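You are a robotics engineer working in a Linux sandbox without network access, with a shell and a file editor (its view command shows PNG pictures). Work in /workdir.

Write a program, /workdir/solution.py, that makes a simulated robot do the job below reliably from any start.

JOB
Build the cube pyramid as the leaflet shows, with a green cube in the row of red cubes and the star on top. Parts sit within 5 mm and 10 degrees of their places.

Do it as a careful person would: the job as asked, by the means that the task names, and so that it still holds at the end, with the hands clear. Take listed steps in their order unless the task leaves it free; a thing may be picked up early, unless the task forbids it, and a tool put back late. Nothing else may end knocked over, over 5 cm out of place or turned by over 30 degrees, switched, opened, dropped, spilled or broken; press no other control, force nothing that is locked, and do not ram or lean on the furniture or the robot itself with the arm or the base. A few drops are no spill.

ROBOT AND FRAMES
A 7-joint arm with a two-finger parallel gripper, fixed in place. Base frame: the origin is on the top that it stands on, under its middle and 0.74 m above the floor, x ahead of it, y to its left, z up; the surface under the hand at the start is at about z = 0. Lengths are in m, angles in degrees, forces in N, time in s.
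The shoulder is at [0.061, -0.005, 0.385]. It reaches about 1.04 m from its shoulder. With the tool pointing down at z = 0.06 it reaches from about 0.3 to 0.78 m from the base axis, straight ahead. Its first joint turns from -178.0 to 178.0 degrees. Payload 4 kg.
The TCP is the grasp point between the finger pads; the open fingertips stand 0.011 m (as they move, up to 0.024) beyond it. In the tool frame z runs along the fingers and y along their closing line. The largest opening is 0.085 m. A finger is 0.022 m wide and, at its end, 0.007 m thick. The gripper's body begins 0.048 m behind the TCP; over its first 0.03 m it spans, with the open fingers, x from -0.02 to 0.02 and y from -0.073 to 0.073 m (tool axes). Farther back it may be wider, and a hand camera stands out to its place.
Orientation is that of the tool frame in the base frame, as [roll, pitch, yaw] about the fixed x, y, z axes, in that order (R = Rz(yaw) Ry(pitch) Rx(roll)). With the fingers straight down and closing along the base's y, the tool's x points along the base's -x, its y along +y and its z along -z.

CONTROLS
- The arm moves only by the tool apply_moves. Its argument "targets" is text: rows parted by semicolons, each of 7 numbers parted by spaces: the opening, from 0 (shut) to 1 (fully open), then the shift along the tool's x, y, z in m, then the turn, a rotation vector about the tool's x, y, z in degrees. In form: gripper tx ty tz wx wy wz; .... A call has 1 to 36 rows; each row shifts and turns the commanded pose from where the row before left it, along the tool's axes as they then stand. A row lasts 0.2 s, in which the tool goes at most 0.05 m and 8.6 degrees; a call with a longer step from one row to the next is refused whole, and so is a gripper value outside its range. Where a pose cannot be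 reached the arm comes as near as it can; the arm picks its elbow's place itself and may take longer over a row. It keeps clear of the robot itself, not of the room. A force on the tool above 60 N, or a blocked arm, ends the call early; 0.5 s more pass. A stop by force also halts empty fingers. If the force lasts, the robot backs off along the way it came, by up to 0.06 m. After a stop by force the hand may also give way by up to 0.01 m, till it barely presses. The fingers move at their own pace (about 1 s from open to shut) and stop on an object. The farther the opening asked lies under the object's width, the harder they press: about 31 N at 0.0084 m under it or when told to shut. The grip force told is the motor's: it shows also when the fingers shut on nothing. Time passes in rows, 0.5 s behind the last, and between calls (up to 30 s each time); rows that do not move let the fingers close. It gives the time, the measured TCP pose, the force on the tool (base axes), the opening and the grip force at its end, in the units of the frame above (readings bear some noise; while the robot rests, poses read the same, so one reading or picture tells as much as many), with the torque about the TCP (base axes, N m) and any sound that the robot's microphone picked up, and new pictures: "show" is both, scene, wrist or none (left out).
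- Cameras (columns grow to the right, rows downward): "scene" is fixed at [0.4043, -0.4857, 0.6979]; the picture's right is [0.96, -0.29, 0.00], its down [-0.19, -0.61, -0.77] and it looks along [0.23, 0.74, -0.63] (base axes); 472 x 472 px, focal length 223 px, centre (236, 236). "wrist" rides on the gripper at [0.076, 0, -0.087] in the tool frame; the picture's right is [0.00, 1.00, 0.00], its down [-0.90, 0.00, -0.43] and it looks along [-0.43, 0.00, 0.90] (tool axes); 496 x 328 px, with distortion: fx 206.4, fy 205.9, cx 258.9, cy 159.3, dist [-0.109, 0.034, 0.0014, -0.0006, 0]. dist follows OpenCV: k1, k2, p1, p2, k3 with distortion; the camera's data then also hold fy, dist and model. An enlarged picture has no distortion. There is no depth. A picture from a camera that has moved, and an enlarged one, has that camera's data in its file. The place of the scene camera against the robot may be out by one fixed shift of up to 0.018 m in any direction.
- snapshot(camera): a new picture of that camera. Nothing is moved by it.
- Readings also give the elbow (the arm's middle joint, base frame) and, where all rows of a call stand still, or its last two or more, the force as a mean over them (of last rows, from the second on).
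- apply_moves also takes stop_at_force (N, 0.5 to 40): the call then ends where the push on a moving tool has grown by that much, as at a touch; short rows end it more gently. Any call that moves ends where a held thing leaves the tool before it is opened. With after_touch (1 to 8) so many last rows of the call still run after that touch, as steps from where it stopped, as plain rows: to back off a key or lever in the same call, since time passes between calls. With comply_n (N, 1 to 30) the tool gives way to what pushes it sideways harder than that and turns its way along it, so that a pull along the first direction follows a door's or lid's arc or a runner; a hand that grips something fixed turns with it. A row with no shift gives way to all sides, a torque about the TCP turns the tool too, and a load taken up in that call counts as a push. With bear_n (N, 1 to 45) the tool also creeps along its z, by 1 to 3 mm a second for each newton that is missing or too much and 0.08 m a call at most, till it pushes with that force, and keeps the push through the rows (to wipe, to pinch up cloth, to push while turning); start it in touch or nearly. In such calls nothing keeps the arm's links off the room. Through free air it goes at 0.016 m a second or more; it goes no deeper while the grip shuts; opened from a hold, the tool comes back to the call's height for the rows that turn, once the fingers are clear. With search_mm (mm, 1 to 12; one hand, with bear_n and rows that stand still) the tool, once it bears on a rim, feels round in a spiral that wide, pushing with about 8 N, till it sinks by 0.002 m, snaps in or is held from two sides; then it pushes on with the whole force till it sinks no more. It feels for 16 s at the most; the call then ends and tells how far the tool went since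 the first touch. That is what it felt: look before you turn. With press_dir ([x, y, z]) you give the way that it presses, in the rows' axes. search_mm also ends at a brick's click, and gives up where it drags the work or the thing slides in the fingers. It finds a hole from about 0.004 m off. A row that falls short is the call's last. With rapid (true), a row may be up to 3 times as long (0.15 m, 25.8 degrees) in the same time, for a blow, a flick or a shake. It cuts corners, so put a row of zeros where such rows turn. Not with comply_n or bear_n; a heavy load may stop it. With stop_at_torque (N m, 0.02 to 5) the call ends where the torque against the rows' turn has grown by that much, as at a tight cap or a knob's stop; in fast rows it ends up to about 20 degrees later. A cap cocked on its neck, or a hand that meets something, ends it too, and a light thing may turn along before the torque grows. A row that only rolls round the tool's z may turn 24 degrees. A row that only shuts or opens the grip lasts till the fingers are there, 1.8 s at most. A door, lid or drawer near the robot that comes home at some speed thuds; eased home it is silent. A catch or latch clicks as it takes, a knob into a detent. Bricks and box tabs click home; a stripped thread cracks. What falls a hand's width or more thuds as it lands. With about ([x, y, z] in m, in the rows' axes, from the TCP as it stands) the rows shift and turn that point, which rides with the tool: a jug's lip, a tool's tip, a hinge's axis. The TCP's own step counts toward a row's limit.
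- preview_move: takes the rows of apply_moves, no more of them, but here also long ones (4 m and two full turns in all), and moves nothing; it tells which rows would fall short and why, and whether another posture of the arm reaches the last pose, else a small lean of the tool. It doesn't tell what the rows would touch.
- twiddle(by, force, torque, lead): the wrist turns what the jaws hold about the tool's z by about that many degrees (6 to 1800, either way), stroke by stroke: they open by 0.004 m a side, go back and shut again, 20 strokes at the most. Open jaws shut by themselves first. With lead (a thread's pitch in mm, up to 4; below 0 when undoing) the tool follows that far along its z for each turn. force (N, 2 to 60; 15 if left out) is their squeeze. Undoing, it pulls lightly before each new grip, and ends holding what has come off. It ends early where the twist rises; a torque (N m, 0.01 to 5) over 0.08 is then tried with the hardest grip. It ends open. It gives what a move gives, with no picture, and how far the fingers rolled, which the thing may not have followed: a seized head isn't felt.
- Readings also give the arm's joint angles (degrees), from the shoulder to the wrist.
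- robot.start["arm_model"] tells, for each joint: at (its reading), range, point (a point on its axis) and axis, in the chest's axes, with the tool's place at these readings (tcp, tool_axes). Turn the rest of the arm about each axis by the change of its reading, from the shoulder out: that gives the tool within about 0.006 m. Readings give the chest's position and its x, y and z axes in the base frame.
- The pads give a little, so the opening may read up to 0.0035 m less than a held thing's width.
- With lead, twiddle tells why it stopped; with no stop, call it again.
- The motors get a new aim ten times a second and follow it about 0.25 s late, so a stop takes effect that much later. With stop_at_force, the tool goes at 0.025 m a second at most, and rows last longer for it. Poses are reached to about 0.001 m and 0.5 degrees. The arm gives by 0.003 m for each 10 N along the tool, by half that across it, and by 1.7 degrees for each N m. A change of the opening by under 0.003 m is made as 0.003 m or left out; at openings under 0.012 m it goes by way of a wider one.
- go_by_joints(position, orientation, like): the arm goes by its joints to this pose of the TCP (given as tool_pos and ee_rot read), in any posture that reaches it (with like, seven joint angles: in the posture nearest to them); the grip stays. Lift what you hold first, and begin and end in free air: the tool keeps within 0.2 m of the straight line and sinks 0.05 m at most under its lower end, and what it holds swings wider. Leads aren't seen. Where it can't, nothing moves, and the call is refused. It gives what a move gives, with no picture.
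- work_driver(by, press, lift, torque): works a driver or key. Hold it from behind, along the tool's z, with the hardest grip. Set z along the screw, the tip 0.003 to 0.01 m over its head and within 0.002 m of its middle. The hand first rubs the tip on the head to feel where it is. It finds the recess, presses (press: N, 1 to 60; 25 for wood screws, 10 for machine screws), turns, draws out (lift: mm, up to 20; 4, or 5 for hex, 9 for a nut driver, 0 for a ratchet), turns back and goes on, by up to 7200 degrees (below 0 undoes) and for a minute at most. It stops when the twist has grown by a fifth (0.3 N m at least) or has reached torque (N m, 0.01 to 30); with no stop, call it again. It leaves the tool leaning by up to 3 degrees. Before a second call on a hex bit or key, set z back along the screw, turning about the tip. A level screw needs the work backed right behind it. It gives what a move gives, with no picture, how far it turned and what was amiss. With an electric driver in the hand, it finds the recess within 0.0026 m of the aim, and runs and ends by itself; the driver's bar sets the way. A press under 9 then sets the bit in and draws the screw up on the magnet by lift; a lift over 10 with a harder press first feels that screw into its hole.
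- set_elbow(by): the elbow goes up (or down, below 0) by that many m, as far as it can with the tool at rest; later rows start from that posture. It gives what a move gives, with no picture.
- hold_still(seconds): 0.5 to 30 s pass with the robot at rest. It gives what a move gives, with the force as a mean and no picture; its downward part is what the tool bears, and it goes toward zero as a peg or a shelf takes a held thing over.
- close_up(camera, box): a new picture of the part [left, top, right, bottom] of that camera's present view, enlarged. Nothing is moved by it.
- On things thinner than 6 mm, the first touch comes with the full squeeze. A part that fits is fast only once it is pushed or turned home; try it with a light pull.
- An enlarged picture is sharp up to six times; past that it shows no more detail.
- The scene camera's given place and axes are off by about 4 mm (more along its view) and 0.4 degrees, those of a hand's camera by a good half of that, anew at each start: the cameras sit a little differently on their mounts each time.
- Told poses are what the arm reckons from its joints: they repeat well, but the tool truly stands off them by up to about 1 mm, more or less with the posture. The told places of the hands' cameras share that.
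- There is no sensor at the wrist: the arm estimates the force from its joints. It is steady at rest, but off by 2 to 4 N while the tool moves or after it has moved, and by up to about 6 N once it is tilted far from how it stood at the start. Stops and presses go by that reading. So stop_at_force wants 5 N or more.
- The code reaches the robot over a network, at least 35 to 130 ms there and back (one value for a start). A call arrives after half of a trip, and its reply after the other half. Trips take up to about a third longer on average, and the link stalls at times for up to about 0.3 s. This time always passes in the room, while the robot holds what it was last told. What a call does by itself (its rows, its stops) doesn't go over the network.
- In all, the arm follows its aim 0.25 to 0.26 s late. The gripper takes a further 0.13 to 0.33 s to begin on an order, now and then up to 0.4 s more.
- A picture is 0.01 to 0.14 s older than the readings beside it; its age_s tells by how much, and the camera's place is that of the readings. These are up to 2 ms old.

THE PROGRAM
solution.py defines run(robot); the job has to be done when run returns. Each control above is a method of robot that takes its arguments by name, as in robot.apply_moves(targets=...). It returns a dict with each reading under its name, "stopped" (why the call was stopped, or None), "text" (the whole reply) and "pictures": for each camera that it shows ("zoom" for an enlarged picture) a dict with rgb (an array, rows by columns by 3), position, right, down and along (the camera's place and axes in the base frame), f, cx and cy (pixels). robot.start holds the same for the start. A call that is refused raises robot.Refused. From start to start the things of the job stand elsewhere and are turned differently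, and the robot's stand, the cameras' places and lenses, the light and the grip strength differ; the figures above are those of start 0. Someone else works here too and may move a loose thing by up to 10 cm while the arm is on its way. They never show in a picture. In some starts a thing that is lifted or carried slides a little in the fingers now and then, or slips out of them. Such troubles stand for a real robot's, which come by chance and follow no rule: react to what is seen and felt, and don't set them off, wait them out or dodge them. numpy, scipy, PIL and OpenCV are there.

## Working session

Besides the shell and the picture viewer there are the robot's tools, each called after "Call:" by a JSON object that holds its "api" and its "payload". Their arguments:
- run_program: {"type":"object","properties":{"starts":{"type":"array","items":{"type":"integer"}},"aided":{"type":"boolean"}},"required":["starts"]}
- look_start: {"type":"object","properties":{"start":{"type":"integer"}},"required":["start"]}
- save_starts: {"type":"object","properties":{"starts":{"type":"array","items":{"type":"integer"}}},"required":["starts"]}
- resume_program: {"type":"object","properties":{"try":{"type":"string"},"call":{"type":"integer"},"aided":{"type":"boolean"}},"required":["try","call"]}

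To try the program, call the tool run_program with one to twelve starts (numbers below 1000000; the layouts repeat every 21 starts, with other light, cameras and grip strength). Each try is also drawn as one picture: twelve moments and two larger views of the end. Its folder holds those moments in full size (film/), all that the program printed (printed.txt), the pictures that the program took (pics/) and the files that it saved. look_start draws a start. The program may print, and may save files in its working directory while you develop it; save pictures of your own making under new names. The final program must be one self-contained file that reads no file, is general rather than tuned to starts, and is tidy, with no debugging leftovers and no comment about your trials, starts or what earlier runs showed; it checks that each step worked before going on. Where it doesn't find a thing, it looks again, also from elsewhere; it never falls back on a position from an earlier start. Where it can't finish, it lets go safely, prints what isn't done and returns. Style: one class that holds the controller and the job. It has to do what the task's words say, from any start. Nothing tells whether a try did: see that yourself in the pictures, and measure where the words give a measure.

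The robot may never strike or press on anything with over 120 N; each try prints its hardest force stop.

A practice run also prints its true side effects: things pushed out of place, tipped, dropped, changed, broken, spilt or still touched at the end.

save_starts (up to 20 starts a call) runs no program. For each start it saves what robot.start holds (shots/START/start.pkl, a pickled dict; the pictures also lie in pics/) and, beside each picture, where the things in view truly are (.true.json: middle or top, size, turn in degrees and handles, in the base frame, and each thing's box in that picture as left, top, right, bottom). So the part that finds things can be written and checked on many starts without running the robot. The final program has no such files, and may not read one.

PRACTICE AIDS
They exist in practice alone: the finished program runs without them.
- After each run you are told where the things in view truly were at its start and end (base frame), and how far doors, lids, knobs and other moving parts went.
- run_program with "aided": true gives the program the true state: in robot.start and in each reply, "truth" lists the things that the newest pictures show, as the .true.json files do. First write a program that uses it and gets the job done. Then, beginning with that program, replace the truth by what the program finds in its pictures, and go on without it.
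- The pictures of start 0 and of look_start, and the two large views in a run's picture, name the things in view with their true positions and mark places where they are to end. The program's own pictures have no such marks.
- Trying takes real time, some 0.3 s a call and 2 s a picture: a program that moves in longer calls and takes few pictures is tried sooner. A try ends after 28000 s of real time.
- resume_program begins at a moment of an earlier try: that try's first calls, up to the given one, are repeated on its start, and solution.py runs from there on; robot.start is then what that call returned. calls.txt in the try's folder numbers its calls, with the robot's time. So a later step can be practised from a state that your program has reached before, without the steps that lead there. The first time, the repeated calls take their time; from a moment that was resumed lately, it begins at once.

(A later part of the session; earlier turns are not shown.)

```bash
cd /workdir/dev; sed -n 1,420p p4_job.py
```

```text
class PyramidBuilder:
    """The controller and the job. A step that fails raises RuntimeError and is planned anew."""

    def __init__(self, robot):
        self.robot = robot
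        self.slots = pyramid_slots()
        self.stand = None
        self.leaflet = None
        self.spots = []
        self.parts = []
        self.lost = 0
        self.held = None
        self.opening = FULL_OPENING
        self.read(robot.start)
        self.aim = self.tool
        self.mount = np.linalg.inv(self.tool) @ camera_pose(robot.start["pictures"]["wrist"])
        self.doubt = np.diag(np.r_[MOUNT_ERROR, FLAT] ** 2)

    # Moving

    def read(self, reply):
        self.tool = pose_from(reply)
        self.width = reply["gripper_width"]
        self.force = np.array(reply["contact_force"])
        self.joints = np.radians(reply["joint angles"])

    def follow(self, poses, **options):
        """Move through closely spaced poses; tells whether nothing stopped the arm."""
        for first in range(0, len(poses), 36):
            batch = poses[first:first + 36]
            reply = self.robot.apply_moves(targets=row_text([self.aim, *batch], self.opening), **options)
            self.read(reply)
            self.aim = self.tool if reply["stopped"] else batch[-1]
            if self.held and self.width < self.held.hold.width - 0.006:
                self.held = None
                raise RuntimeError("the part slipped out of the fingers")
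            if reply["stopped"]:
                return False
        return True

    def glide(self, poses):
        """Move through free air and come to rest; what the arm then misses by corrects the aim."""
        if not self.follow(poses + poses[-1:] * 2) or distance(self.tool, self.aim) > 0.008:
            raise RuntimeError("the arm was stopped on its way")
        self.aim = blend(self.aim, self.tool, 0.6)

    def move(self, goal):
        self.glide(steps_between(self.aim, goal, 0.025, np.radians(6)))

    def feel_toward(self, goal):
        """Move slowly, and no farther than to a touch; tells whether the way was free."""
        start, line = self.aim[:3, 3], goal[:3, 3] - self.aim[:3, 3]
        stride = np.clip(np.linalg.norm(line) / 6, 0.002, 0.005)
        if self.follow(steps_between(self.aim, goal, stride, np.radians(2)), stop_at_force=TOUCH_FORCE):
            return True
        self.aim = make_pose(start + line * ((self.tool[:3, 3] - start) @ line) / (line @ line), goal[:3, :3])
        return False

    def settle(self, goal, tolerance):
        """Creep up on the goal until the held part's foot is that near it sideways, or touches."""
        foot, force = carry(self.held.grip, -self.held.shape.height / 2 * UP), self.force
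        for attempt in range(8):
            miss = carry(goal, foot) - carry(self.tool, foot)
            if (np.linalg.norm(miss[:2]) < tolerance * (1 + attempt / 6) and abs(miss[2]) < 0.001
                    or np.linalg.norm(self.force - force) > 6):
                return
            self.move(goal)

    def set_opening(self, opening):
        self.opening = opening
        self.follow([self.aim])

    def can_follow(self, poses):
        """Whether the robot's own preview finds the poses in reach."""
        poses = poses[::-1][::len(poses) // 36 + 1][::-1]
        return "would fall short" not in self.robot.preview_move(
            targets=row_text([self.aim, *poses], self.opening))

    def travel(self, goal):
        """Go through free air to the goal by the lowest route that is clear."""
        start, end = tool_state(self.aim), tool_state(goal)
        roll = self.joints[6] + wrap(wrist_roll(self.aim) - self.joints[6])
        end[3] = start[3] + wrap(end[3] - wrist_roll(goal)) - wrap(start[3] - roll) + wrist_roll(goal) - roll
        hand, room = self.hand(), self.room(self.parts)
        ends = [(pose, clearance(pose, hand, room) - 0.003) for pose in (self.aim, goal)]
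        for route in routes(start, end):
            if all(clearance(pose, hand, room) > min(0.015, *(gap + 0.2 * distance(pose, at) for at, gap in ends))
                   for pose in poses_along(route, 0.02, np.radians(5))):
                poses = poses_along(route, 0.04, np.radians(8)) + [goal]
                if self.can_follow(poses):
                    self.glide(poses)
                    return
        raise RuntimeError("there is no clear route")

    def hand(self):
        if self.held:
            return packed(hand_solids(self.width) + moved(self.held.shape.solids, self.held.grip))
        return packed(hand_solids(self.width) + finger_solids(self.opening))

    def room(self, parts):
        """What the arm has to keep clear of, with the given parts."""
        solids = [TABLE, *ROBOT_BODY] + solids_of(parts)
        if self.leaflet is not None:
            solids += moved(LEAFLET_ROOM, self.leaflet) + moved(STAND_SHAPE.solids, self.stand)
        return packed(solids)

    # Seeing

    def look(self, box=None):
        """A view from the wrist camera, enlarged if a box is given."""
        if box is None:
            view = make_view(self.robot.snapshot(camera="wrist")["pictures"]["wrist"])
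        else:
            view = make_view(self.robot.close_up(camera="wrist", box=box)["pictures"]["zoom"])
        view.tool, view.pose = self.tool, self.tool @ self.mount
        view.hand = moved(finger_solids(self.width), self.tool)
        if self.held:
            self.measure_grip(view, box is not None)
            view.hand += moved(self.held.shape.solids, self.tool @ self.held.grip)
        return view

    def fuse(self, view, fit, spread, pose=None):
        """Correct the camera's mount and the stand's pose by the edges of a fit.

        The fit is of the stand, or of a held part that is at the pose to within the spread; the
        part's corrected pose is returned.
        """
        def model(values):
            mount, stand = self.mount @ twist_pose(values[:6]), self.stand @ twist_pose(values[6:12])
            view.pose = view.tool @ mount
            return mount, stand, (stand if pose is None else pose) @ twist_pose(values[12:])

        values, doubt = kalman_step(lambda values: edge_misses(view, fit, model(values)[2]),
                                    block_diag(self.doubt, np.diag(spread ** 2)))
        self.doubt = doubt[:12, :12]
        self.mount, self.stand, pose = model(values)
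        return pose

    def measure_grip(self, view, enlarged):
        """Find the held part in the view; it can slide between the pads and turn about them."""
        part, axis = self.held, np.abs(self.held.hold.axis)
        blockers = solids_of(self.parts)
        slides = sorted(itertools.product((0, 1, -1, 2, -2), (0, -1, 1, -2, -3, -4), (0, 1, -1, 2, -2)),
                        key=lambda slide: np.abs(slide).sum())
        starts = (shifted(self.tool @ part.grip, 0.004 * (x * self.tool[:3, 0] + z * UP))
                  @ twist_pose(np.r_[0, 0, 0, 0.2 * angle * axis]) for x, z, angle in slides)
        fit = best_fit(view, part.shape, starts, np.r_[0.003 - 0.0023 * axis, 0.008 + 0.09 * axis], 0.003, blockers)
        if fit.share < 0.5 or fit.count < 25:
            return
        gripped = self.tool @ part.gripped
        slide = np.linalg.inv(gripped) @ fit.pose
        if abs(slide[2, 3]) > 0.0025 or angle_between(gripped, fit.pose) > np.radians(4.5):
            part.gripped = np.linalg.inv(self.tool) @ fit.pose
            part.grip, part.slid = part.gripped, True
        elif enlarged:
            spread = np.r_[0.003 - 0.0028 * axis, 0.004 + 0.02 * part.slid * axis]
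            spread[2] = 0.002 if part.slid else 0.0006
            part.grip = np.linalg.inv(self.tool) @ self.fuse(view, fit, spread, gripped)

    def sight_stand(self, view):
        """Follow the tray's rim, which seems to shift a little with the arm's posture."""
        fit = fit_edges(view, STAND_SHAPE, self.stand, (0.001, 0.001, 0.001, 0, 0, 0.005), 0.002,
                        solids_of(self.parts))
        if fit.share > 0.7 and fit.count > 12:
            self.doubt[6:, 6:] += np.diag(POSTURE_ERROR ** 2)
            self.fuse(view, fit, READING_ERROR)

    def scenery(self):
        return ROBOT_BODY + moved([LEAFLET_CARD], self.leaflet) + moved(STAND_SHAPE.solids, self.stand)

    def observe(self, view):
        """Bring the list of parts up to date with what the view shows."""
        for part in sorted(self.parts, key=lambda part: distance(part.pose, view.pose)):
            self.track(view, part)
        clear = open_area(view, moved([LEAFLET_CARD], self.leaflet))
        least = 0.15 * (CUBE * view.f / view.pose[2, 3]) ** 2
        for colour in COLOUR_NAMES:
            known = clear & open_area(view, solids_of([part for part in self.parts if part.colour == colour]))
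            for blob in blobs((view.labels == colour) & known, least)[:12]:
                self.discover(view, blob, colour, known & (blob | (view.labels == 0)), 2)
        self.match_slots()

    def fit_part(self, view, shape, pose, reach, blockers):
        """Fit a part as standing level, unless a tilted or raised pose fits far better."""
        levels = [shape.height / 2] + [slot.pose[2, 3] for slot in self.slots if slot.shape is shape]
        level = min(levels, key=lambda z: abs(z - pose[2, 3]))
        flat = Record(share=-1.0)
        if abs(level - pose[2, 3]) < 0.01 and pose[2, 2] > 0.9:
            flat = fit_edges(view, shape, flat_pose(*pose[:2, 3], level, yaw_of(pose)), FLAT, reach, blockers)
        if flat.share > 0.65:
            return flat
        free = fit_edges(view, shape, pose, FREE, reach, blockers)
        free.pose = righted(shape, free.pose)
        clearly = angle_between(free.pose, flat_pose(0, 0, 0, yaw_of(free.pose))) > np.radians(8)
        return free if flat.share < 0 or (free.share > 0.8 and (clearly or flat.share < 0.4)) else flat

    def track(self, view, part):
        """Refine a part's pose if the view is a good one, and forget the part if it has gone."""
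        filled = [slot for slot in self.slots if slot.part]
        span = distance(view.pose, part.pose)
        if span > max(0.45, part.span) or any(part is below.part for slot in filled for below in slot.rests_on):
            return
        blockers = self.scenery() + solids_of(without(self.parts, part))
        sight, cover = colour_cover(view, part.shape, part.pose, part.colour, blockers)
        seated = any(part is slot.part for slot in filled)
        good_view = self.over_tray(view.tool[:3, 3]) if seated else span < max(0.28, 0.9 * part.span)
        if sight < (0.5 if seated else 0.35) or (cover > 0.5 and not good_view):
            return
        fit = self.fit_part(view, part.shape, part.pose, 0.001 + 0.008 * part.span, blockers)
        if fit.share > 0.65 and colour_cover(view, part.shape, fit.pose, part.colour, blockers)[1] > 0.5:
            if fit.count > 20:
                part.pose, part.span = fit.pose, span
        elif cover < 0.3 or (sight > 0.8 and fit.share < 0.4):
            self.parts = without(self.parts, part)
        self.match_slots()

    def discover(self, view, blob, colour, known, splits):
        """Add the part that a patch of colour shows, on the table or on the stand."""
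        middle = middle_of(blob)
        levels = [0.0] + [level for level in TRAY_FLOOR + CUBE * np.arange(len(ROWS) + 1)
                          if self.over_tray(on_level(view, middle, level + CUBE / 2)[0])
                          and level < max([TRAY_FLOOR] + [part.pose[2, 3] for part in self.parts]) + CUBE * 0.6]
        matches = []
        for shape in (CUBE_SHAPE, STAR_SHAPE) if colour == YELLOW else (CUBE_SHAPE,):
            for level, (index, rest) in itertools.product(levels, enumerate(shape.rests)):
                yaws = np.arange(0, 2 * np.pi / (1 if index else shape.symmetry), np.radians(10))
                share, pose = match_outline(view, shape, blob, known, [shifted(rest, level * UP)], yaws)
                matches.append((share - 0.05 * (level > 0) - 0.05 * (index > 0), shape, pose))
        share, shape, pose = max(matches, key=lambda match: match[0])
        if share > 0.62 and self.within_reach(pose):
            blockers = self.scenery() + solids_of(self.parts)
            span = distance(view.pose, pose)
            fit = self.fit_part(view, shape, pose, 0.002 + 0.006 * span, blockers)
            sight, cover = colour_cover(view, shape, fit.pose, colour, blockers)
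            apart = all(distance(fit.pose, part.pose) > 0.8 * CUBE for part in self.parts)
            if apart and sight > 0.4 and cover > 0.6 and (fit.share > 0.55 or share > 0.8):
                self.parts.append(Record(colour=colour, shape=shape, pose=fit.pose, span=span))
                return
        size = (CUBE * view.f / np.linalg.norm(on_level(view, middle, CUBE / 2)[0] - view.pose[:3, 3])) ** 2
        if splits and 1.5 * size < blob.sum() < 8 * size:
            for half in split_in_two(blob):
                self.discover(view, half, colour, known & (half | ~blob), splits - 1)

    def in_stand(self, point):
        return carry(np.linalg.inv(self.stand), point)

    def over_tray(self, point):
        return (np.abs(self.in_stand(point)[:2]) < np.add(TRAY_OUTER, 0.008)).all()

    def within_reach(self, pose):
        return (np.linalg.norm((pose[:3, 3] - SHOULDER)[:2]) < 1.02
                and carry(np.linalg.inv(self.leaflet), pose[:3, 3])[1] < 0.2)

    def match_slots(self):
        """Note which part sits in each slot, well within the tolerance and on a sound base."""
        for slot in self.slots:
            seat = self.stand @ slot.pose
            slot.part = next((part for part in self.parts
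                              if suits(part, slot) and all(below.part for below in slot.rests_on)
                              and distance(part.pose, seat) < (0.0046 if part is slot.part else 0.0036)
                              and any(angle_between(pose, seat) < np.radians(7)
                                      for pose in alike_poses(CUBE_SHAPE, part.pose))), None)

    def loose_parts(self):
        return without(self.parts, *(slot.part for slot in self.slots))

    def parts_amiss(self):
        """The parts that lie on the stand but not in a slot, the highest first."""
        return sorted((part for part in self.loose_parts()
                       if part.pose[2, 3] > TRAY_FLOOR and self.over_tray(part.pose[:3, 3])),
                      key=lambda part: -part.pose[2, 3])

    def missing(self):
        """How many of the job's parts are nowhere to be seen."""
        parts = self.parts + ([self.held] if self.held else [])
        return sum(sum(suits(part, slot) for part in parts) <= sum(suits(other, slot) for other in self.slots[:i])
                   for i, slot in enumerate(self.slots))

    # Getting to know the room

    def find_stand(self):
        """The stand's rough pose, from the fixed camera or from turning the hand's camera."""
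        views = [make_view(self.robot.snapshot(camera="scene")["pictures"]["scene"]), self.look()]
        bearing = bearing_of(self.aim[:3, 3])
        self.move(shifted(self.aim, max(0.0, 0.33 - self.aim[2, 3]) * UP))
        for roll in np.radians([120, 40, -40, -120, 0]):
            share, stand = max(map(spot_stand, views), key=lambda match: match[0])
            if share > 0.7:
                return stand
            self.travel(tool_pose((*(SHOULDER + 0.36 * turn("z", 0.7 * bearing) @ X)[:2], 0.36), bearing + roll))
            views = [self.look()]
        raise RuntimeError("the stand is not to be seen")

    def survey(self):
        """Find the stand, its front, the leaflet and the parts, and calibrate the camera."""
        stand = self.find_stand()
        bearing = bearing_of(stand[:3, 3])
        rolls = np.radians([105, 0, -105]) * np.sign(self.joints[6] or 1)
        views = []
        for roll in rolls:
            self.travel(tool_pose(stand[:3, 3] + 0.42 * UP, bearing + roll, 0.15))
            views.append(self.look())
        share, stand = max(map(spot_stand, views), key=lambda match: match[0])
        if share < 0.7:
            raise RuntimeError("the stand is not where it seemed to be")
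        leaflet, share = fit_leaflet(views, stand)
        if share < 0.5:
            raise RuntimeError("the leaflet is not to be seen")
        if carry(np.linalg.inv(stand), leaflet[:3, 3])[1] < 0:
            stand = stand @ flat_pose(0, 0, 0, np.pi)
        self.stand, self.leaflet = stand, leaflet
        self.calibrate(bearing + rolls[::-1])
        for view in views:
            view.pose = view.tool @ self.mount
            self.observe(view)
        self.search()
        self.choose_spots()

    def calibrate(self, headings):
        """Look at the tray's rim from close by, with the hand turned to each of the headings."""
        sightings = 0
        for heading, lean in zip(headings, (0.3, -0.1, 0.3)):
            self.travel(tool_pose(carry(self.stand, TRAY_RIM * UP), heading, lean) @ make_pose((-0.02, 0, -0.13)))
            view = self.look(AHEAD_BOX)
            fit = fit_stand(view, self.stand)
            if fit.share > 0.7:
                self.fuse(view, fit, READING_ERROR + POSTURE_ERROR)
                sightings += 1
        if sightings < 2:
            raise RuntimeError("the stand's rim is not clearly seen")
        self.doubt[6:, 6:] += np.diag(4 * POSTURE_ERROR ** 2)

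    def search(self):
        """Look over the table from one place after another until all parts are known."""
        places = [self.in_stand(self.aim[:3, 3])[:2], (0, -0.05), (0.2, -0.05), (-0.2, -0.05), (0, -0.2),
                  (0.35, 0), (-0.35, 0)]
        for (along, across), roll in itertools.product(places, np.radians([70, -70])):
            if not self.missing():
                break
            point = carry(self.stand, np.array([along, min(across, 0.08), 0.36])) - SHOULDER
            point[:2] *= np.clip(np.linalg.norm(point[:2]), 0.36, 0.62) / np.linalg.norm(point[:2])
            tool = tool_pose(SHOULDER + point, bearing_of(SHOULDER + point) + roll, 0.2)
            if clearance(tool, self.hand(), self.room(self.parts)) > 0.02:
                self.travel(tool)
                self.observe(self.look())
        self.lost = self.missing()

    def choose_spots(self):
        """Places in easy reach, amid where the parts lie, to set a part down for a new grip."""
        patch = ConvexHull([pose[:2, 3] for pose in [self.stand, self.leaflet] + [part.pose for part in self.parts]])
        grid = carry(self.stand, np.array([(x, y, 0) for x in np.arange(-0.45, 0.46, 0.025)
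                                           for y in np.arange(-0.3, 0.11, 0.025)]))
        self.spots = [spot for spot in grid
                      if (patch.equations @ np.r_[spot[:2], 1]).max() < 0.03
                      and 0.34 < np.linalg.norm((spot - SHOULDER)[:2]) < 0.65 and bearing_of(spot) < 1.3
                      and (np.abs(self.in_stand(spot)[:2]) > (0.19, 0.12)).any()]

    # Planning

    def seat_for(self, slot, part, grasp):
        """The slot's pose on the stand, turned so that the hand has room to set the part there."""
        seats = [seat for seat in alike_poses(slot.shape, slot.pose) if abs(seat[1, :3] @ grasp.hold.axis) > 0.9]
        tools = [(self.stand @ seat @ np.linalg.inv(grasp.grip), seat) for seat in seats]
        room = self.room(without(self.parts, part))
        for tool, seat in sorted(tools, key=lambda pair: abs(wrist_roll(pair[0]))):
            if (abs(wrist_roll(tool)) < MOST_ROLL and tool[2, 2] < -0.9
                    and has_room(tool, grasp.hold.width + RELEASE, room)):
                return seat
        return None

    def free_spot(self):
        """An upright pose on the table, away from other parts, for the held part."""
        part, room = self.held, self.room(self.parts)

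        def cost(spot):
            gap = min([0.11] + [np.linalg.norm((other.pose[:3, 3] - spot)[:2]) for other in self.parts])
            return np.linalg.norm(spot - self.aim[:3, 3]) - 20 * gap

        for spot, roll in itertools.product(sorted(self.spots, key=cost)[:30], np.radians([0, 45, -45, 90, -90])):
            pose = flat_pose(spot[0], spot[1], part.shape.height / 2, 0)
            pose = pose @ flat_pose(0, 0, 0, bearing_of(spot) + roll - tool_state(self.tool_for(pose))[3])
            if (has_room(self.tool_for(pose), part.hold.width + RELEASE, room)
                    and not self.is_awkward(Record(shape=part.shape, pose=pose))):
                return pose
        raise RuntimeError("there is no free spot on the table")

    def is_awkward(self, part):
        """Whether the part would be hard to grip plainly once the pyramid stands."""
        room = self.room([Record(shape=slot.shape, pose=self.stand @ slot.pose) for slot in self.slots[:-1]])
        return part.pose[2, 2] < 0.9 or not any(
            has_room(grasp.tool, grasp.opening, room) for grasp in grasp_choices(part, True))

    def plan_grasp(self, part, slot):
        """A grasp with which the part can go into the slot or, without a slot, onto the table."""
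        room = self.room(without(self.parts, part))
        table = packed([TABLE])
        for grasp in grasp_choices(part, slot is not None):
            if not has_room(grasp.tool, grasp.opening, room):
                continue
            grasp.grip = grip_of(grasp)
            if slot:
                usable = self.seat_for(slot, part, grasp) is not None
            else:
                upright = part.shape.rests[0] @ np.linalg.inv(grasp.grip)
                usable = upright[2, 2] < -0.2 and separation(packed(hand_solids(grasp.opening)), upright, table) > 0.002
            if usable:
                return grasp
        return None

    def choose(self, slot):
        """The part to pick next, and the slot if it can go there directly.

        Parts that lie amiss on the stand come first, then those that are hard to grip.
        """
        loose = sorted(self.loose_parts(), key=lambda part: distance(part.pose, self.stand))
        awkward = self.parts_amiss()[:1] or list(filter(self.is_awkward, loose))
        wanted = [part for part in loose if suits(part, slot)]
        if not wanted and not awkward:
```

```bash
cd /workdir/dev; sed -n '421,$p' p4_job.py; cat tail.py; cat rp.py; cat build.sh
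```

```text
            raise RuntimeError(f"no part is found for the {slot.name}")
        in_the_way = sorted(loose, key=lambda part: distance(part.pose, (awkward or wanted)[0].pose))
        for parts in awkward, wanted, in_the_way:
            for goal, part in itertools.product((slot, None), parts):
                if (goal is None or suits(part, slot)) and self.plan_grasp(part, goal):
                    return part, goal
        raise RuntimeError("no part can be gripped")

    # Handling

    def pick(self, part, slot):
        """Go to the part, look at it again and lift it; nothing is gripped if it has gone."""
        for attempt in range(4):
            grasp = self.plan_grasp(part, slot)
            if grasp is None:
                raise RuntimeError("there is no room to grip the part")
            standoff = backed_off(grasp.tool)
            self.opening = grasp.opening
            if attempt and distance(standoff, self.aim) < 0.012 and angle_between(standoff, self.aim) < 0.2:
                break
            self.travel(standoff)
            self.observe(self.look())
            if not any(part is other for other in self.loose_parts()):
                return
        else:
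            raise RuntimeError("the part does not stay in place")
        self.move(standoff)
        if abs(self.width - self.opening) > 0.004:
            self.set_opening(grasp.opening)
        self.feel_toward(grasp.tool)
        if distance(self.tool, grasp.tool) < 0.003:
            self.set_opening(0.0)
            if abs(self.width - grasp.hold.width) < 0.0035:
                grasp.tool = make_pose(self.tool[:3, 3], grasp.tool[:3, :3])
                part.grip = part.gripped = grip_of(grasp)
                part.hold, part.slid = grasp.hold, False
                self.held, self.parts = part, without(self.parts, part)
            else:
                self.set_opening(grasp.opening)
        self.move(standoff)
        if not self.held:
            self.observe(self.look())
            raise RuntimeError("the grip failed")

    def tool_for(self, pose, rise=0.0):
        """The tool pose that holds the part that high above a pose."""
        return shifted(pose, rise * UP) @ np.linalg.inv(self.held.grip)

    def lower(self, pose, rise):
        """Take the held part straight down to that height above the pose; tells if it got there."""
        level = self.tool_for(pose, rise)[2, 3]
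        self.feel_toward(shifted(self.aim, (level - self.tool[2, 3]) * UP))
        return self.tool[2, 3] < level + 0.0022

    def let_go(self):
        """Open the fingers, draw back and see where the part stands."""
        part, self.held = self.held, None
        part.pose, part.span = righted(part.shape, self.tool @ part.grip), 0.25
        self.parts.append(part)
        self.set_opening(min(part.hold.width + RELEASE, FULL_OPENING))
        self.move(backed_off(self.aim))
        self.observe(self.look())

    def set_down(self):
        """Stand the held part on a free spot of the table."""
        spot = self.free_spot()
        self.travel(backed_off(self.tool_for(spot)))
        self.observe(self.look())
        if any(distance(other.pose, spot) < 0.055 for other in self.parts):
            raise RuntimeError("the spot on the table is taken")
        self.look(HELD_BOX)
        goal = self.tool_for(spot)
        self.move(backed_off(goal))
        self.feel_toward(goal)
        if self.tool[2, 3] > goal[2, 3] + 0.025:
            self.move(backed_off(goal))
            raise RuntimeError("the part met something above the table")
        self.let_go()

    def spaced(self, slot, seat, gap):
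        """The seat's place in the room, that far from its neighbours and the tray's ends."""
        if slot.shape is STAR_SHAPE:
            top, pose = slot.rests_on[0].part.pose, self.stand @ seat
            return flat_pose(*top[:2, 3], pose[2, 3], yaw_of(pose) + wrap(yaw_of(top) - yaw_of(pose), np.pi / 2))
        low, high = np.array([-1, 1]) * (TRAY_INNER[0] - CUBE / 2) - seat[0, 3]
        for part in self.parts:
            along, across, up = self.in_stand(part.pose[:3, 3]) - seat[:3, 3]
            if abs(up) < CUBE / 3 and abs(across) < CUBE / 2:
                low, high = (max(low, along + CUBE), high) if along < 0 else (low, min(high, along - CUBE))
        if high - low < -0.002 or low > 0.004 or high < -0.004:
            raise RuntimeError(f"the place of the {slot.name} is not free")
        shift = np.clip(0, low + gap, high - gap) if high - low > 2 * gap else (low + high) / 2
        return self.stand @ shifted(seat, shift * X)

    def look_at_seat(self, slot):
        """See the held part, the stand and the parts around the slot in one picture."""
        view = self.look(HELD_BOX)
        if not slot.rests_on:
            self.sight_stand(view)
        self.observe(view)
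        if not all(below.part for below in slot.rests_on):
            raise RuntimeError(f"the {slot.name} has no sound base")

    def insert(self, slot, seat):
        """Lower the held part into its close fit, trying a little to each side after a jam."""
        tolerance = 0.0004 if slot.shape is CUBE_SHAPE else 0.0003
        for along, across in NUDGES if slot.shape is STAR_SHAPE else np.fliplr(NUDGES):
            self.look_at_seat(slot)
            entry = shifted(self.spaced(slot, seat, 0.003), self.stand[:3, :2] @ (along, across) / 1000)
            self.settle(self.tool_for(entry, slot.lip + 0.003), tolerance)
            if self.lower(entry, slot.lip - 0.004):
                return
            self.move(shifted(self.aim, (self.tool_for(entry, slot.lip + 0.003)[2, 3] - self.aim[2, 3]) * UP))
        raise RuntimeError(f"the {slot.name} does not go into its place")

    def place(self, slot, seat):
        """Bring the held part in from the side, line it up over its seat and lower it."""
        hover = 0.015 + (CUBE if slot.shape is CUBE_SHAPE else slot.lip)
        side = np.sign(self.in_stand(self.aim[:3, 3])[1]) * Y
        self.travel(self.tool_for(self.stand @ shifted(seat, 0.06 * side), hover))
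        self.look_at_seat(slot)
        if self.seat_for(slot, self.held, self.held) is None:
            return
        self.move(self.tool_for(self.spaced(slot, seat, 0.003), hover))
        self.look_at_seat(slot)
        entry = self.spaced(slot, seat, 0.003)
        self.settle(self.tool_for(entry, hover), 0.0007)
        if not self.lower(entry, slot.lip + 0.003):
            raise RuntimeError(f"the {slot.name} met something above its place")
        if slot.lip:
            self.insert(slot, seat)
        goal = self.spaced(slot, seat, 0.001)
        if slot.shape is CUBE_SHAPE:
            self.settle(self.tool_for(goal, 0.0025), 0.0007)
        self.lower(goal, -0.001)
        self.let_go()

    # The job

    def fill(self, slot):
        """One step toward filling the slot."""
        if self.held:
            ready = suits(self.held, slot) and not self.parts_amiss()
            seat = self.seat_for(slot, self.held, self.held) if ready else None
            if seat is None:
                self.set_down()
            else:
                self.place(slot, seat)
            return
        if self.missing() > self.lost or not any(suits(part, slot) for part in self.loose_parts()):
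            self.search()
        slot = self.open_slots()[0] if self.open_slots() else None
        if slot:
            self.pick(*self.choose(slot))

    def open_slots(self):
        return [slot for slot in self.slots if not slot.part]

    def inspect(self):
        """Take the hand clear of the pyramid and look at it once more, from the side."""
        for across in (-0.11, 0.11):
            tool = tool_pose(carry(self.stand, np.array([0, across, 0.37])), tool_state(self.aim)[3])
            if clearance(tool, self.hand(), self.room(self.parts)) > 0.03:
                self.travel(tool)
                break
        self.observe(self.look())

    def withdraw(self):
        """Draw the hand back from whatever it stands close to."""
        if distance(self.aim, self.tool) > 0.004:
            self.aim = self.tool
        if self.aim[2, 3] < 0.09 or (self.stand is not None and self.over_tray(self.aim[:3, 3])):
            self.move(backed_off(self.aim, 0.05))

    def attempt(self, *steps):
        """Take the steps in turn; tells whether all of them worked."""
        try:
            for step in steps:
                step()
        except (RuntimeError, self.robot.Refused) as trouble:
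            print(f"Setback: {trouble}.")
            return False
        return True

    def advance(self):
        """Do what is next."""
        if not self.spots:
            self.survey()
        else:
            self.fill(self.open_slots()[0])
        if not self.open_slots():
            self.inspect()

    def run(self):
        setbacks = 0
        for _ in range(MOST_STEPS):
            if not self.attempt(self.advance):
                setbacks += 1
                self.attempt(self.withdraw)
            if not self.open_slots():
                print("The pyramid stands, with the star on top.")
                return
            if setbacks > MOST_SETBACKS:
                break
        for _ in range(3):
            if self.held and not self.attempt(self.set_down):
                self.attempt(self.withdraw)
        print("Not done:", ", ".join(slot.name for slot in self.open_slots()))


def run(robot):
    PyramidBuilder(robot).run()


# ---- development logging
import pickle as _pickle, time as _time
_LOG = open("log.txt", "w", buffering=1)
_S = Record(calls=0, time=0.0, states=[])
def _log(*a): print(f"[{_S.calls} {_S.time:.0f}s]", *a, file=_LOG)
def _mm(v): return (np.asarray(v) * 1e3).round(1).tolist()
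def _dg(v): return np.degrees(v).round(1).tolist()
def _ps(p): return f"{_mm(p[:3,3])} yaw {_dg(yaw_of(p))} tilt {_dg(np.arccos(min(1,p[2,2])))}"
def _pn(p): return f"{COLOUR_NAMES[p.colour]}{'*' if p.shape is STAR_SHAPE else ''}@{_ps(p.pose)}"
class _Proxy:
    def __init__(s, r): s.r = r; s.start = r.start; s.Refused = r.Refused
    def __getattr__(s, name):
        def call(**k):
            _S.calls += 1
            out = getattr(s.r, name)(**k)
            _S.time = out.get("time", _S.time); _S.last = out
            if name == "preview_move" and "would fall short" in out: _log("PREVIEW", out["would fall short"][:200])
            if name == "set_elbow": _log("set_elbow", out["joint angles"])
            if out.get("stopped"): _log("STOPPED", out["stopped"][:150], out.get("contact_force"))
            if out.get("sound"): _log("SOUND", out["sound"])
            return out
        return call
def _wrap(name, before=None, after=None):
    old = getattr(PyramidBuilder, name)
    def new(self, *a, **k):
        token = before(self, *a, **k) if before else None
        try: out = old(self, *a, **k)
        except RuntimeError as e:
            if not getattr(e, "logged", 0): _log("TROUBLE in", name, e); e.logged = 1
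            raise
        if after: after(self, out, token, *a, **k)
        return out
    setattr(PyramidBuilder, name, new)
def _plain(p): return dict(colour=p.colour, star=p.shape is STAR_SHAPE, pose=p.pose, span=p.span, grip=getattr(p, "grip", None), gripped=getattr(p, "gripped", None), slid=getattr(p, "slid", False), hold=next((i for i, h in enumerate(p.shape.holds) if h is getattr(p, "hold", None)), 0))
def _snap(self, *a):
    _S.states.append(dict(call=_S.calls + 1, mount=self.mount, doubt=self.doubt.copy(), stand=self.stand, leaflet=self.leaflet, tool=self.tool, width=self.width, parts=[_plain(p) for p in self.parts], held=self.held and _plain(self.held)))
    _pickle.dump(_S.states, open("states.pkl", "wb"))
_wrap("look", _snap)
_wrap("follow", None, lambda s, o, t, poses, **k: _log(" move", len(poses), "F" if k else "", _mm(s.tool[:3, 3]), _dg(tool_state(s.tool)[3:]), "err", _mm(s.tool[:3, 3] - poses[-1][:3, 3]), "j", np.degrees(s.joints).round().astype(int).tolist(), "w", round(s.width * 1e3, 1), "f", _S.last.get("contact_force")))
_wrap("travel")
def _cal(s): return f"mount {_mm((np.linalg.inv(_S.m0) @ s.mount)[:3, 3])} {_mm(cv2.Rodrigues((np.linalg.inv(_S.m0) @ s.mount)[:3, :3].copy())[0].ravel())} stand {_mm(s.stand[:2, 3])} {round(np.degrees(yaw_of(s.stand)), 2)}"
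_wrap("fuse", None, lambda s, o, t, view, fit, spread, pose=None: pose is None and _log("  rim", round(fit.share, 2), fit.count, _cal(s)))
_wrap("calibrate", None, lambda s, o, t, h: _log("CAL", _cal(s), "leaflet", _ps(s.leaflet)))
def _obs(s, o, old, view):
    for p, pose in old:
        if not any(p is q for q in s.parts): _log("  GONE", _pn(p))
        elif distance(p.pose, pose) > 0.004: _log("  MOVED", _pn(p), _mm(distance(p.pose, pose)))
    new = [p for p in s.parts if not any(p is q for q, _ in old)]
    if len(new) > 8: _log("  NEW", len(new))
    else:
        for p in new: _log("  NEW", _pn(p))
_wrap("observe", lambda s, v: [(p, p.pose) for p in s.parts], _obs)
_best_fit = best_fit
def best_fit(*a):
    _S.fit = _best_fit(*a); return _S.fit
def _gr(s, o, old, view, big):
    d = s.held.grip[:3, 3]
    _log("  grip", _mm(d), "change", _mm(d - old[:3, 3]), np.degrees(cv2.Rodrigues(s.held.grip[:3, :3] @ old[:3, :3].T)[0].ravel()).round(1), "share", round(_S.fit.share, 2), _S.fit.count, "free", _mm((np.linalg.inv(s.tool) @ _S.fit.pose)[:3, 3]), _dg(angle_between(s.tool @ s.held.grip, _S.fit.pose)), "SLID" if s.held.slid else "")
_wrap("measure_grip", lambda s, v, big: s.held.grip, _gr)
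_wrap("pick", lambda s, p, slot: _log("PICK", _pn(p), "for", slot and slot.name))
_wrap("place", lambda s, slot, seat: _log("PLACE", slot.name))
_wrap("set_down", lambda s: _log("SET DOWN"))
_wrap("choose")
_wrap("search", lambda s: s.missing() and _log("SEARCH missing", s.missing()))
def _low(s, o, t, pose, rise):
    q = np.linalg.inv(pose) @ s.tool @ s.held.grip
    _log("  lower", "ok" if o else "JAM", "to", _mm(rise), "at", _mm((s.tool @ s.held.grip)[:3, 3] - pose[:3, 3]), "in stand", _mm(s.in_stand((s.tool @ s.held.grip)[:3, 3])), "f", _S.last.get("contact_force"), _S.last.get("ft_torque"))
_wrap("lower", None, _low)
def _lg(s, o, p, *a):
    q = np.linalg.inv(s.stand) @ p.pose
    _log("  RELEASED", "seen" if any(p is x for x in s.parts) else "NOT SEEN", _mm(q[:3, 3]), _dg(wrap(yaw_of(q), np.pi / 2)), "tilt", _dg(np.arccos(min(1, q[2, 2]))), "span", round(p.span, 2), "filled", sum(bool(x.part) for x in s.slots))
_wrap("let_go", lambda s, *a: s.held, _lg)
def run(robot):
    b = PyramidBuilder(_Proxy(robot))
    t = _time.time(); _S.m0 = b.mount
    try: b.run()
    finally:
        _log("END real", round(_time.time() - t), "cpu", round(_time.process_time()))
        if b.stand is not None:
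            _log("STAND", *b.stand[:2, 3], yaw_of(b.stand), _cal(b))
            for p in b.parts: _log(" final", _pn(p))
from vw import *
from sol import *
import pickle,sys
from sheet import sheet
class R: pass
def unplain(d):
    if not d: return None
    sh=STAR_SHAPE if d['star'] else CUBE_SHAPE
    return Record(colour=d['colour'],shape=sh,pose=d['pose'],span=d['span'],grip=d['grip'],gripped=d.get('gripped',d['grip']),slid=d.get('slid',False),hold=sh.holds[d['hold']])
_cache={}
def states(run):
    if run not in _cache: _cache[run]=pickle.load(open(glob.glob(f'/workdir/runs/{run}*/states.pkl')[0],'rb'))
    return _cache[run]
def load(run,call):
    """builder in the state before the look of that call; b.look(...) replays it"""
    st=next(s for s in states(run) if s['call']==call)
    fs=sorted((f for f in glob.glob(f'/workdir/runs/{run}*/pics/*.png') if 'scene' not in f),key=lambda f:int(f.split('/')[-1].split('_')[0]))
    f=fs[len(fs)-len(states(run))+[s['call'] for s in states(run)].index(call)]
    r=R(); r.start=dict(tool_pos=[0,0,0],ee_rot=[0,0,0],gripper_width=.085,contact_force=[0,0,0]); r.start['joint angles']=[0]*7
    P=pic(f); r.start['pictures']=dict(wrist=P); r.snapshot=r.close_up=lambda **k: dict(pictures=dict(wrist=P,zoom=P))
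    b=PyramidBuilder(r); b.file=f; b.picture=P
    for k in ('mount','stand','leaflet','tool','width'): setattr(b,k,st[k])
    b.doubt=st.get('doubt',b.doubt).copy(); b.aim=b.tool; b.parts=[unplain(p) for p in st['parts']]; b.held=unplain(st['held'])
    if b.stand is not None: b.match_slots()
    return b
def show(view,items,k=2,raw=None):
    im=np.clip(view.image*190,0,255).astype(np.uint8)[...,::-1] if raw is None else raw[...,::-1]
    im=cv2.resize(im,None,fx=k,fy=k,interpolation=cv2.INTER_CUBIC)
    for pts,col in items:
        px=pts if pts.shape[1]==2 else project(view,pts)
        for q in (px+.5)*k-.5:
            if np.abs(q).max()<4000: cv2.circle(im,(int(round(q[0])),int(round(q[1]))),1,col,-1)
    return im
def vis(view,shape,pose,blockers=[]): return carry(pose,visible_edges(view,shape,pose,blockers)[0])
def overlay(run,call,k=2):
    b=load(run,call); v=b.look(); it=[]
    if b.leaflet is not None:
        b.observe(v)
        it=[(vis(v,STAND_SHAPE,b.stand,solids_of(b.parts)),(255,0,0))]+[(vis(v,p.shape,p.pose,b.scenery()+solids_of(without(b.parts,p))),(255,0,255)) for p in b.parts]
    if b.held:
        v.hand=moved(finger_solids(b.width),b.tool); it.append((vis(v,b.held.shape,b.tool@b.held.grip),(0,255,255)))
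    im=show(v,it,k); cv2.putText(im,str(call),(3,16),0,.6,(0,0,0),2); return im
if __name__=='__main__':
    k=float(sys.argv[2]); ims=[overlay(sys.argv[1],int(c),k) for c in sys.argv[3:]]
    sheet(ims,'/workdir/dev/a.png',min(len(ims),int(1650/496/k)),int(496*k),int(330*k))
#!/bin/sh
cd /workdir/dev
cat p1_head.py p2_vision.py p3_arm.py p4_job.py > sol.py
if [ "$1" = final ]; then cp sol.py ../solution.py; else cat sol.py tail.py $1 > ../solution.py; fi
```

```bash
cd /workdir/runs; ls | tail -12; cat 014_start1/log.txt | cut -c1-220 | head -70
```

```text
008_start0
009_start0
010_start0
011_start0
012_start0
013_start0
014_start1
014_start2
014_start3
014_start4
014_start5
014_start6
[3 1s]  move 3  [480.1, 254.2, 339.7] [179.9, 0.0] err [0.0, 0.0, 0.0] j [14, 30, -27, 82, 14, 71, 137] w 85.3 f [-0.1, 0.0, -0.1]
[5 4s]  move 10  [458.7, 256.5, 420.6] [138.0, 8.7] err [-0.2, -0.2, 0.6] j [15, 26, -21, 72, 1, 85, 104] w 85.3 f [-0.3, 0.0, 0.9]
[8 9s]  move 18  [459.1, 256.4, 420.1] [32.8, 8.6] err [0.2, -0.3, 0.1] j [31, 17, -2, 85, 0, 70, 0] w 85.3 f [0.9, -0.9, -1.3]
[11 13s]  move 18  [459.1, 256.6, 420.1] [-72.4, 8.6] err [0.2, -0.1, 0.1] j [51, 25, 21, 73, 0, 85, -104] w 85.3 f [-0.8, -0.2, 2.4]
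[14 17s]  move 11  [435.1, 300.5, 160.6] [-72.3, 17.4] err [-0.4, -0.4, -0.2] j [60, 47, 20, 90, 1, 53, -118] w 85.3 f [-1.0, 0.8, 0.7]
[15 17s]   rim 0.99 230 mount [0.1, 0.0, 0.3] [-0.0, -0.0, -0.0] stand [453.5, 246.1] 0.04
[17 21s]  move 18  [447.1, 242.3, 173.7] [32.7, -5.8] err [-0.6, -0.1, -0.1] j [19, 42, -20, 96, 17, 52, -14] w 85.3 f [0.0, -1.2, 1.0]
[18 21s]   rim 0.89 204 mount [-3.4, 0.5, 0.2] [-0.4, -1.7, 0.1] stand [457.2, 247.8] -0.0
[20 26s]  move 18  [499.5, 208.6, 161.2] [137.6, 17.3] err [-0.3, -0.5, 0.4] j [-13, 61, -57, 87, 36, 62, 90] w 85.3 f [-1.7, 2.0, 1.6]
[21 26s]   rim 0.93 215 mount [-5.0, 1.7, 0.1] [-1.0, -0.3, 0.5] stand [456.7, 249.4] -0.0
[21 26s] CAL mount [-5.0, 1.7, 0.1] [-1.0, -0.3, 0.5] stand [456.7, 249.4] -0.0 leaflet [448.2, 473.6, 0.0] yaw 1.0 tilt 0.0
[21 26s]   NEW 14
[21 26s]   NEW red@[147.5, 506.6, 18.0] yaw 29.0 tilt 0.0
[21 26s]   NEW green@[759.5, 324.4, 18.0] yaw 6.1 tilt 0.0
[21 26s] PICK red@[505.8, 149.8, 18.0] yaw 62.2 tilt 0.0 for red cube 1 of row 1
[23 31s]  move 14  [505.9, 150.5, 110.6] [62.3, 0.2] err [0.1, 0.7, -0.4] j [2, 48, -25, 101, 31, 38, 17] w 56.4 f [-0.5, 1.7, 4.3]
[25 32s]  move 3  [505.2, 148.3, 110.8] [61.8, 0.2] err [0.5, 0.0, -0.2] j [2, 48, -25, 101, 31, 37, 17] w 56.4 f [1.5, 2.9, 1.2]
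[26 36s]  move 16 F [505.0, 148.2, 32.5] [61.8, 0.1] err [0.3, -0.1, -0.5] j [6, 57, -19, 101, 35, 28, 14] w 56.4 f [-0.8, 1.3, 3.5]
[27 38s]  move 1  [504.6, 148.5, 32.9] [61.8, -0.1] err [-0.1, 0.2, -0.1] j [6, 57, -19, 101, 35, 28, 14] w 35.9 f [0.3, -1.2, 3.4]
[28 40s]  move 6  [504.9, 148.1, 111.1] [61.8, -0.1] err [0.2, -0.2, 0.1] j [3, 48, -24, 101, 30, 38, 17] w 35.9 f [-0.5, -0.4, -2.4]
[28 40s] PLACE red cube 1 of row 1
[30 42s]  move 12  [381.5, 189.7, 118.9] [0.2, 0.0] err [-0.3, 0.3, -1.0] j [26, 38, -6, 120, 11, 23, -40] w 35.9 f [0.4, 0.5, 1.2]
[31 42s]   grip [-0.2, 0.3, 14.4] change [-0.0, 0.3, -0.5] [-0.1  0.1  0.1] share 1.0 44 free [-0.3, 1.4, 14.1] 1.4 
[31 42s]   rim 0.74 70 mount [-6.4, 1.2, 0.2] [-2.0, 3.1, 3.6] stand [455.1, 248.9] -0.13
[32 44s]  move 5  [383.3, 249.4, 118.8] [0.2, 0.0] err [-0.1, 0.0, -0.6] j [33, 40, -6, 114, 9, 27, -45] w 35.9 f [-0.1, -1.7, 1.4]
[33 44s]   grip [0.1, 0.2, 14.5] change [0.2, -0.1, 0.1] [-0.  -0.1 -0. ] share 0.93 39 free [-0.0, 0.4, 14.4] 1.1 
[33 44s]   rim 1.0 78 mount [-6.6, 1.1, 0.3] [-2.3, 3.6, 3.7] stand [455.1, 248.9] -0.14
[34 47s]  move 9 F [383.2, 249.8, 78.2] [0.2, 0.0] err [-0.1, 0.4, -0.0] j [34, 45, -4, 114, 9, 21, -46] w 35.9 f [0.2, -0.5, 1.4]
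[34 47s]   lower ok to 9.5 at [0.1, 0.6, 9.7] in stand [-71.8, 0.6, 63.7] f [0.2, -0.5, 1.4] [0.03, -0.1, 0.0]
[35 47s]   grip [0.3, 0.1, 14.4] change [0.2, -0.1, -0.1] [ 0.1  0.1 -0.1] share 0.99 44 free [0.2, 0.1, 14.3] 1.6 
[35 47s]   rim 0.96 66 mount [-6.6, 0.9, 0.4] [-2.8, 3.4, 3.7] stand [455.1, 249.1] -0.14
[36 48s]  move 3  [383.2, 249.8, 78.3] [-0.3, 0.0] err [0.2, 0.5, 0.4] j [34, 45, -4, 114, 9, 21, -46] w 35.9 f [1.2, -0.2, 0.5]
[37 49s]  move 3  [383.2, 249.8, 78.3] [-0.3, 0.0] err [0.2, 0.5, 0.4] j [34, 45, -4, 114, 9, 21, -46] w 35.9 f [1.2, -0.4, 0.6]
[38 51s] STOPPED stopped in row 4: the force on the tool changed by as much as was asked; the commanded pose now lies on the row's line, as far along as the tool got [-0.3, -1.4, 2.3]
[38 51s]  move 4 F [383.3, 249.6, 75.7] [-0.3, 0.0] err [0.2, -0.0, 4.9] j [34, 46, -4, 114, 9, 20, -46] w 35.9 f [-0.3, -1.4, 2.3]
[38 51s]   lower JAM to 2.5 at [0.4, 0.2, 7.3] in stand [-71.5, 0.2, 61.3] f [-0.3, -1.4, 2.3] [0.12, -0.17, 0.18]
[39 52s]  move 3  [383.0, 249.4, 77.9] [-0.3, 0.0] err [-0.1, -0.2, -0.0] j [35, 45, -4, 114, 9, 21, -46] w 35.9 f [0.5, 0.6, -1.2]
[40 52s]   grip [0.3, 0.0, 14.5] change [0.1, -0.0, 0.1] [0. 0. 0.] share 1.0 46 free [0.3, 0.1, 14.4] 1.6 
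[40 52s]   rim 0.96 66 mount [-6.6, 0.8, 0.5] [-3.4, 3.5, 3.7] stand [455.1, 249.0] -0.13
[41 53s]  move 3  [383.0, 249.3, 77.8] [-0.3, -0.3] err [0.1, -0.7, -0.2] j [34, 45, -5, 114, 9, 21, -46] w 35.9 f [1.3, 1.1, -2.9]
[42 54s]  move 3  [382.7, 249.7, 77.6] [0.2, 0.0] err [-0.2, -0.3, -0.4] j [35, 45, -4, 114, 9, 21, -46] w 35.9 f [-0.9, -0.4, 0.4]
[43 56s] STOPPED stopped in row 4: the force on the tool changed by as much as was asked; the commanded pose now lies on the row's line, as far along as the tool got [0.8, -0.5, 2.0]
[43 56s]  move 4 F [383.2, 250.2, 75.8] [0.2, 0.0] err [0.4, 0.4, 4.6] j [34, 46, -4, 114, 9, 21, -46] w 35.9 f [0.8, -0.5, 2.0]
[43 56s]   lower JAM to 2.5 at [0.3, 0.2, 7.3] in stand [-71.6, 0.9, 61.3] f [0.8, -0.5, 2.0] [0.07, -0.02, 0.0]
[44 57s]  move 3  [383.2, 250.3, 77.7] [0.2, 0.0] err [0.4, 0.5, -0.3] j [35, 45, -4, 114, 9, 21, -46] w 35.9 f [0.8, -1.8, -0.5]
[45 57s]   grip [0.4, 0.0, 14.6] change [0.0, -0.0, 0.1] [-0.  0.  0.] share 1.0 47 free [0.3, 0.1, 14.5] 1.6 
[45 57s]   rim 0.97 67 mount [-6.6, 0.6, 0.5] [-4.0, 3.5, 3.7] stand [455.1, 249.1] -0.14
[46 58s]  move 3  [383.0, 248.5, 78.3] [-0.3, -0.3] err [0.1, -0.2, 0.2] j [34, 45, -5, 114, 9, 21, -46] w 35.9 f [1.3, 0.4, -1.3]
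[47 60s] STOPPED stopped in row 4: the force on the tool changed by as much as was asked; the commanded pose now lies on the row's line, as far along as the tool got [1.1, 0.6, 3.0]
[47 60s]  move 4 F [382.9, 248.8, 75.6] [-0.3, -0.3] err [-0.1, 0.2, 4.6] j [34, 46, -5, 114, 9, 20, -46] w 35.9 f [1.1, 0.6, 3.0]
[47 60s]   lower JAM to 2.5 at [-0.1, 0.2, 7.0] in stand [-72.0, -0.5, 61.0] f [1.1, 0.6, 3.0] [-0.11, 0.05, 0.0]
[48 61s]  move 3  [383.1, 248.8, 77.3] [-0.3, -0.3] err [0.1, 0.2, -0.8] j [34, 45, -5, 114, 9, 21, -46] w 35.9 f [0.7, 0.2, -0.5]
[49 61s]   grip [0.4, 0.0, 14.6] change [0.1, 0.0, 0.0] [ 0. -0.  0.] share 1.0 47 free [0.4, 0.1, 14.5] 1.5 
[49 61s]   rim 0.97 66 mount [-6.6, 0.5, 0.6] [-4.4, 3.5, 3.7] stand [455.2, 249.2] -0.13
[50 62s]  move 3  [383.6, 249.4, 78.8] [-0.3, 0.0] err [0.2, -0.0, 0.7] j [34, 45, -4, 114, 9, 21, -46] w 35.9 f [0.5, 1.3, -0.6]
[51 64s] STOPPED stopped in row 4: the force on the tool changed by as much as was asked; the commanded pose now lies on the row's line, as far along as the tool got [0.4, 0.7, 2.5]
[51 64s]  move 4 F [383.7, 249.4, 75.7] [-0.3, 0.0] err [0.2, -0.0, 4.9] j [34, 46, -4, 114, 9, 21, -46] w 35.9 f [0.4, 0.7, 2.5]
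[51 64s]   lower JAM to 2.5 at [0.3, -0.1, 7.1] in stand [-71.0, -0.1, 61.1] f [0.4, 0.7, 2.5] [-0.06, -0.1, 0.14]
[52 65s]  move 3  [383.6, 249.1, 77.8] [-0.3, 0.0] err [0.1, -0.3, -0.3] j [35, 45, -4, 114, 9, 21, -46] w 35.9 f [0.3, 0.2, -0.1]
[53 65s]   grip [0.5, 0.0, 14.6] change [0.1, -0.0, 0.0] [-0. -0. -0.] share 0.99 45 free [0.4, 0.0, 14.6] 1.4 
[53 65s]   rim 0.99 66 mount [-6.6, 0.4, 0.6] [-4.8, 3.5, 3.7] stand [455.2, 249.0] -0.11
[54 66s]  move 3  [382.0, 249.2, 77.9] [0.2, 0.0] err [-0.2, -0.0, -0.2] j [35, 45, -4, 114, 9, 21, -46] w 35.9 f [0.2, 1.2, 1.0]
[55 68s] STOPPED stopped in row 4: the force on the tool changed by as much as was asked; the commanded pose now lies on the row's line, as far along as the tool got [1.3, -0.3, 2.6]
[55 68s]  move 4 F [382.1, 249.5, 75.7] [0.2, 0.0] err [0.0, 0.3, 4.5] j [35, 46, -4, 114, 9, 20, -46] w 35.9 f [1.3, -0.3, 2.6]
[55 68s]   lower JAM to 2.5 at [-0.1, 0.3, 7.1] in stand [-72.6, 0.3, 61.1] f [1.3, -0.3, 2.6] [0.13, 0.05, 0.1]
[56 69s]  move 3  [381.9, 249.1, 77.7] [0.2, 0.0] err [-0.2, -0.1, -0.4] j [35, 45, -4, 114, 9, 21, -46] w 35.9 f [1.3, 0.5, -0.9]
[57 69s]   grip [0.5, 0.0, 14.6] change [0.0, -0.0, 0.0] [-0.  0. -0.] share 1.0 47 free [0.4, 0.0, 14.6] 1.5 
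[57 69s]   rim 0.99 66 mount [-6.6, 0.3, 0.6] [-5.2, 3.5, 3.7] stand [455.2, 249.2] -0.11
[58 71s]  move 3  [382.4, 250.6, 77.8] [-0.3, 0.0] err [-0.4, -0.1, -0.3] j [35, 45, -4, 114, 8, 21, -46] w 35.9 f [0.1, 0.7, 0.1]
[59 72s] STOPPED stopped in row 4: the force on the tool changed by as much as was asked; the commanded pose now lies on the row's line, as far along as the tool got [-0.6, 3.3, 1.9]
```

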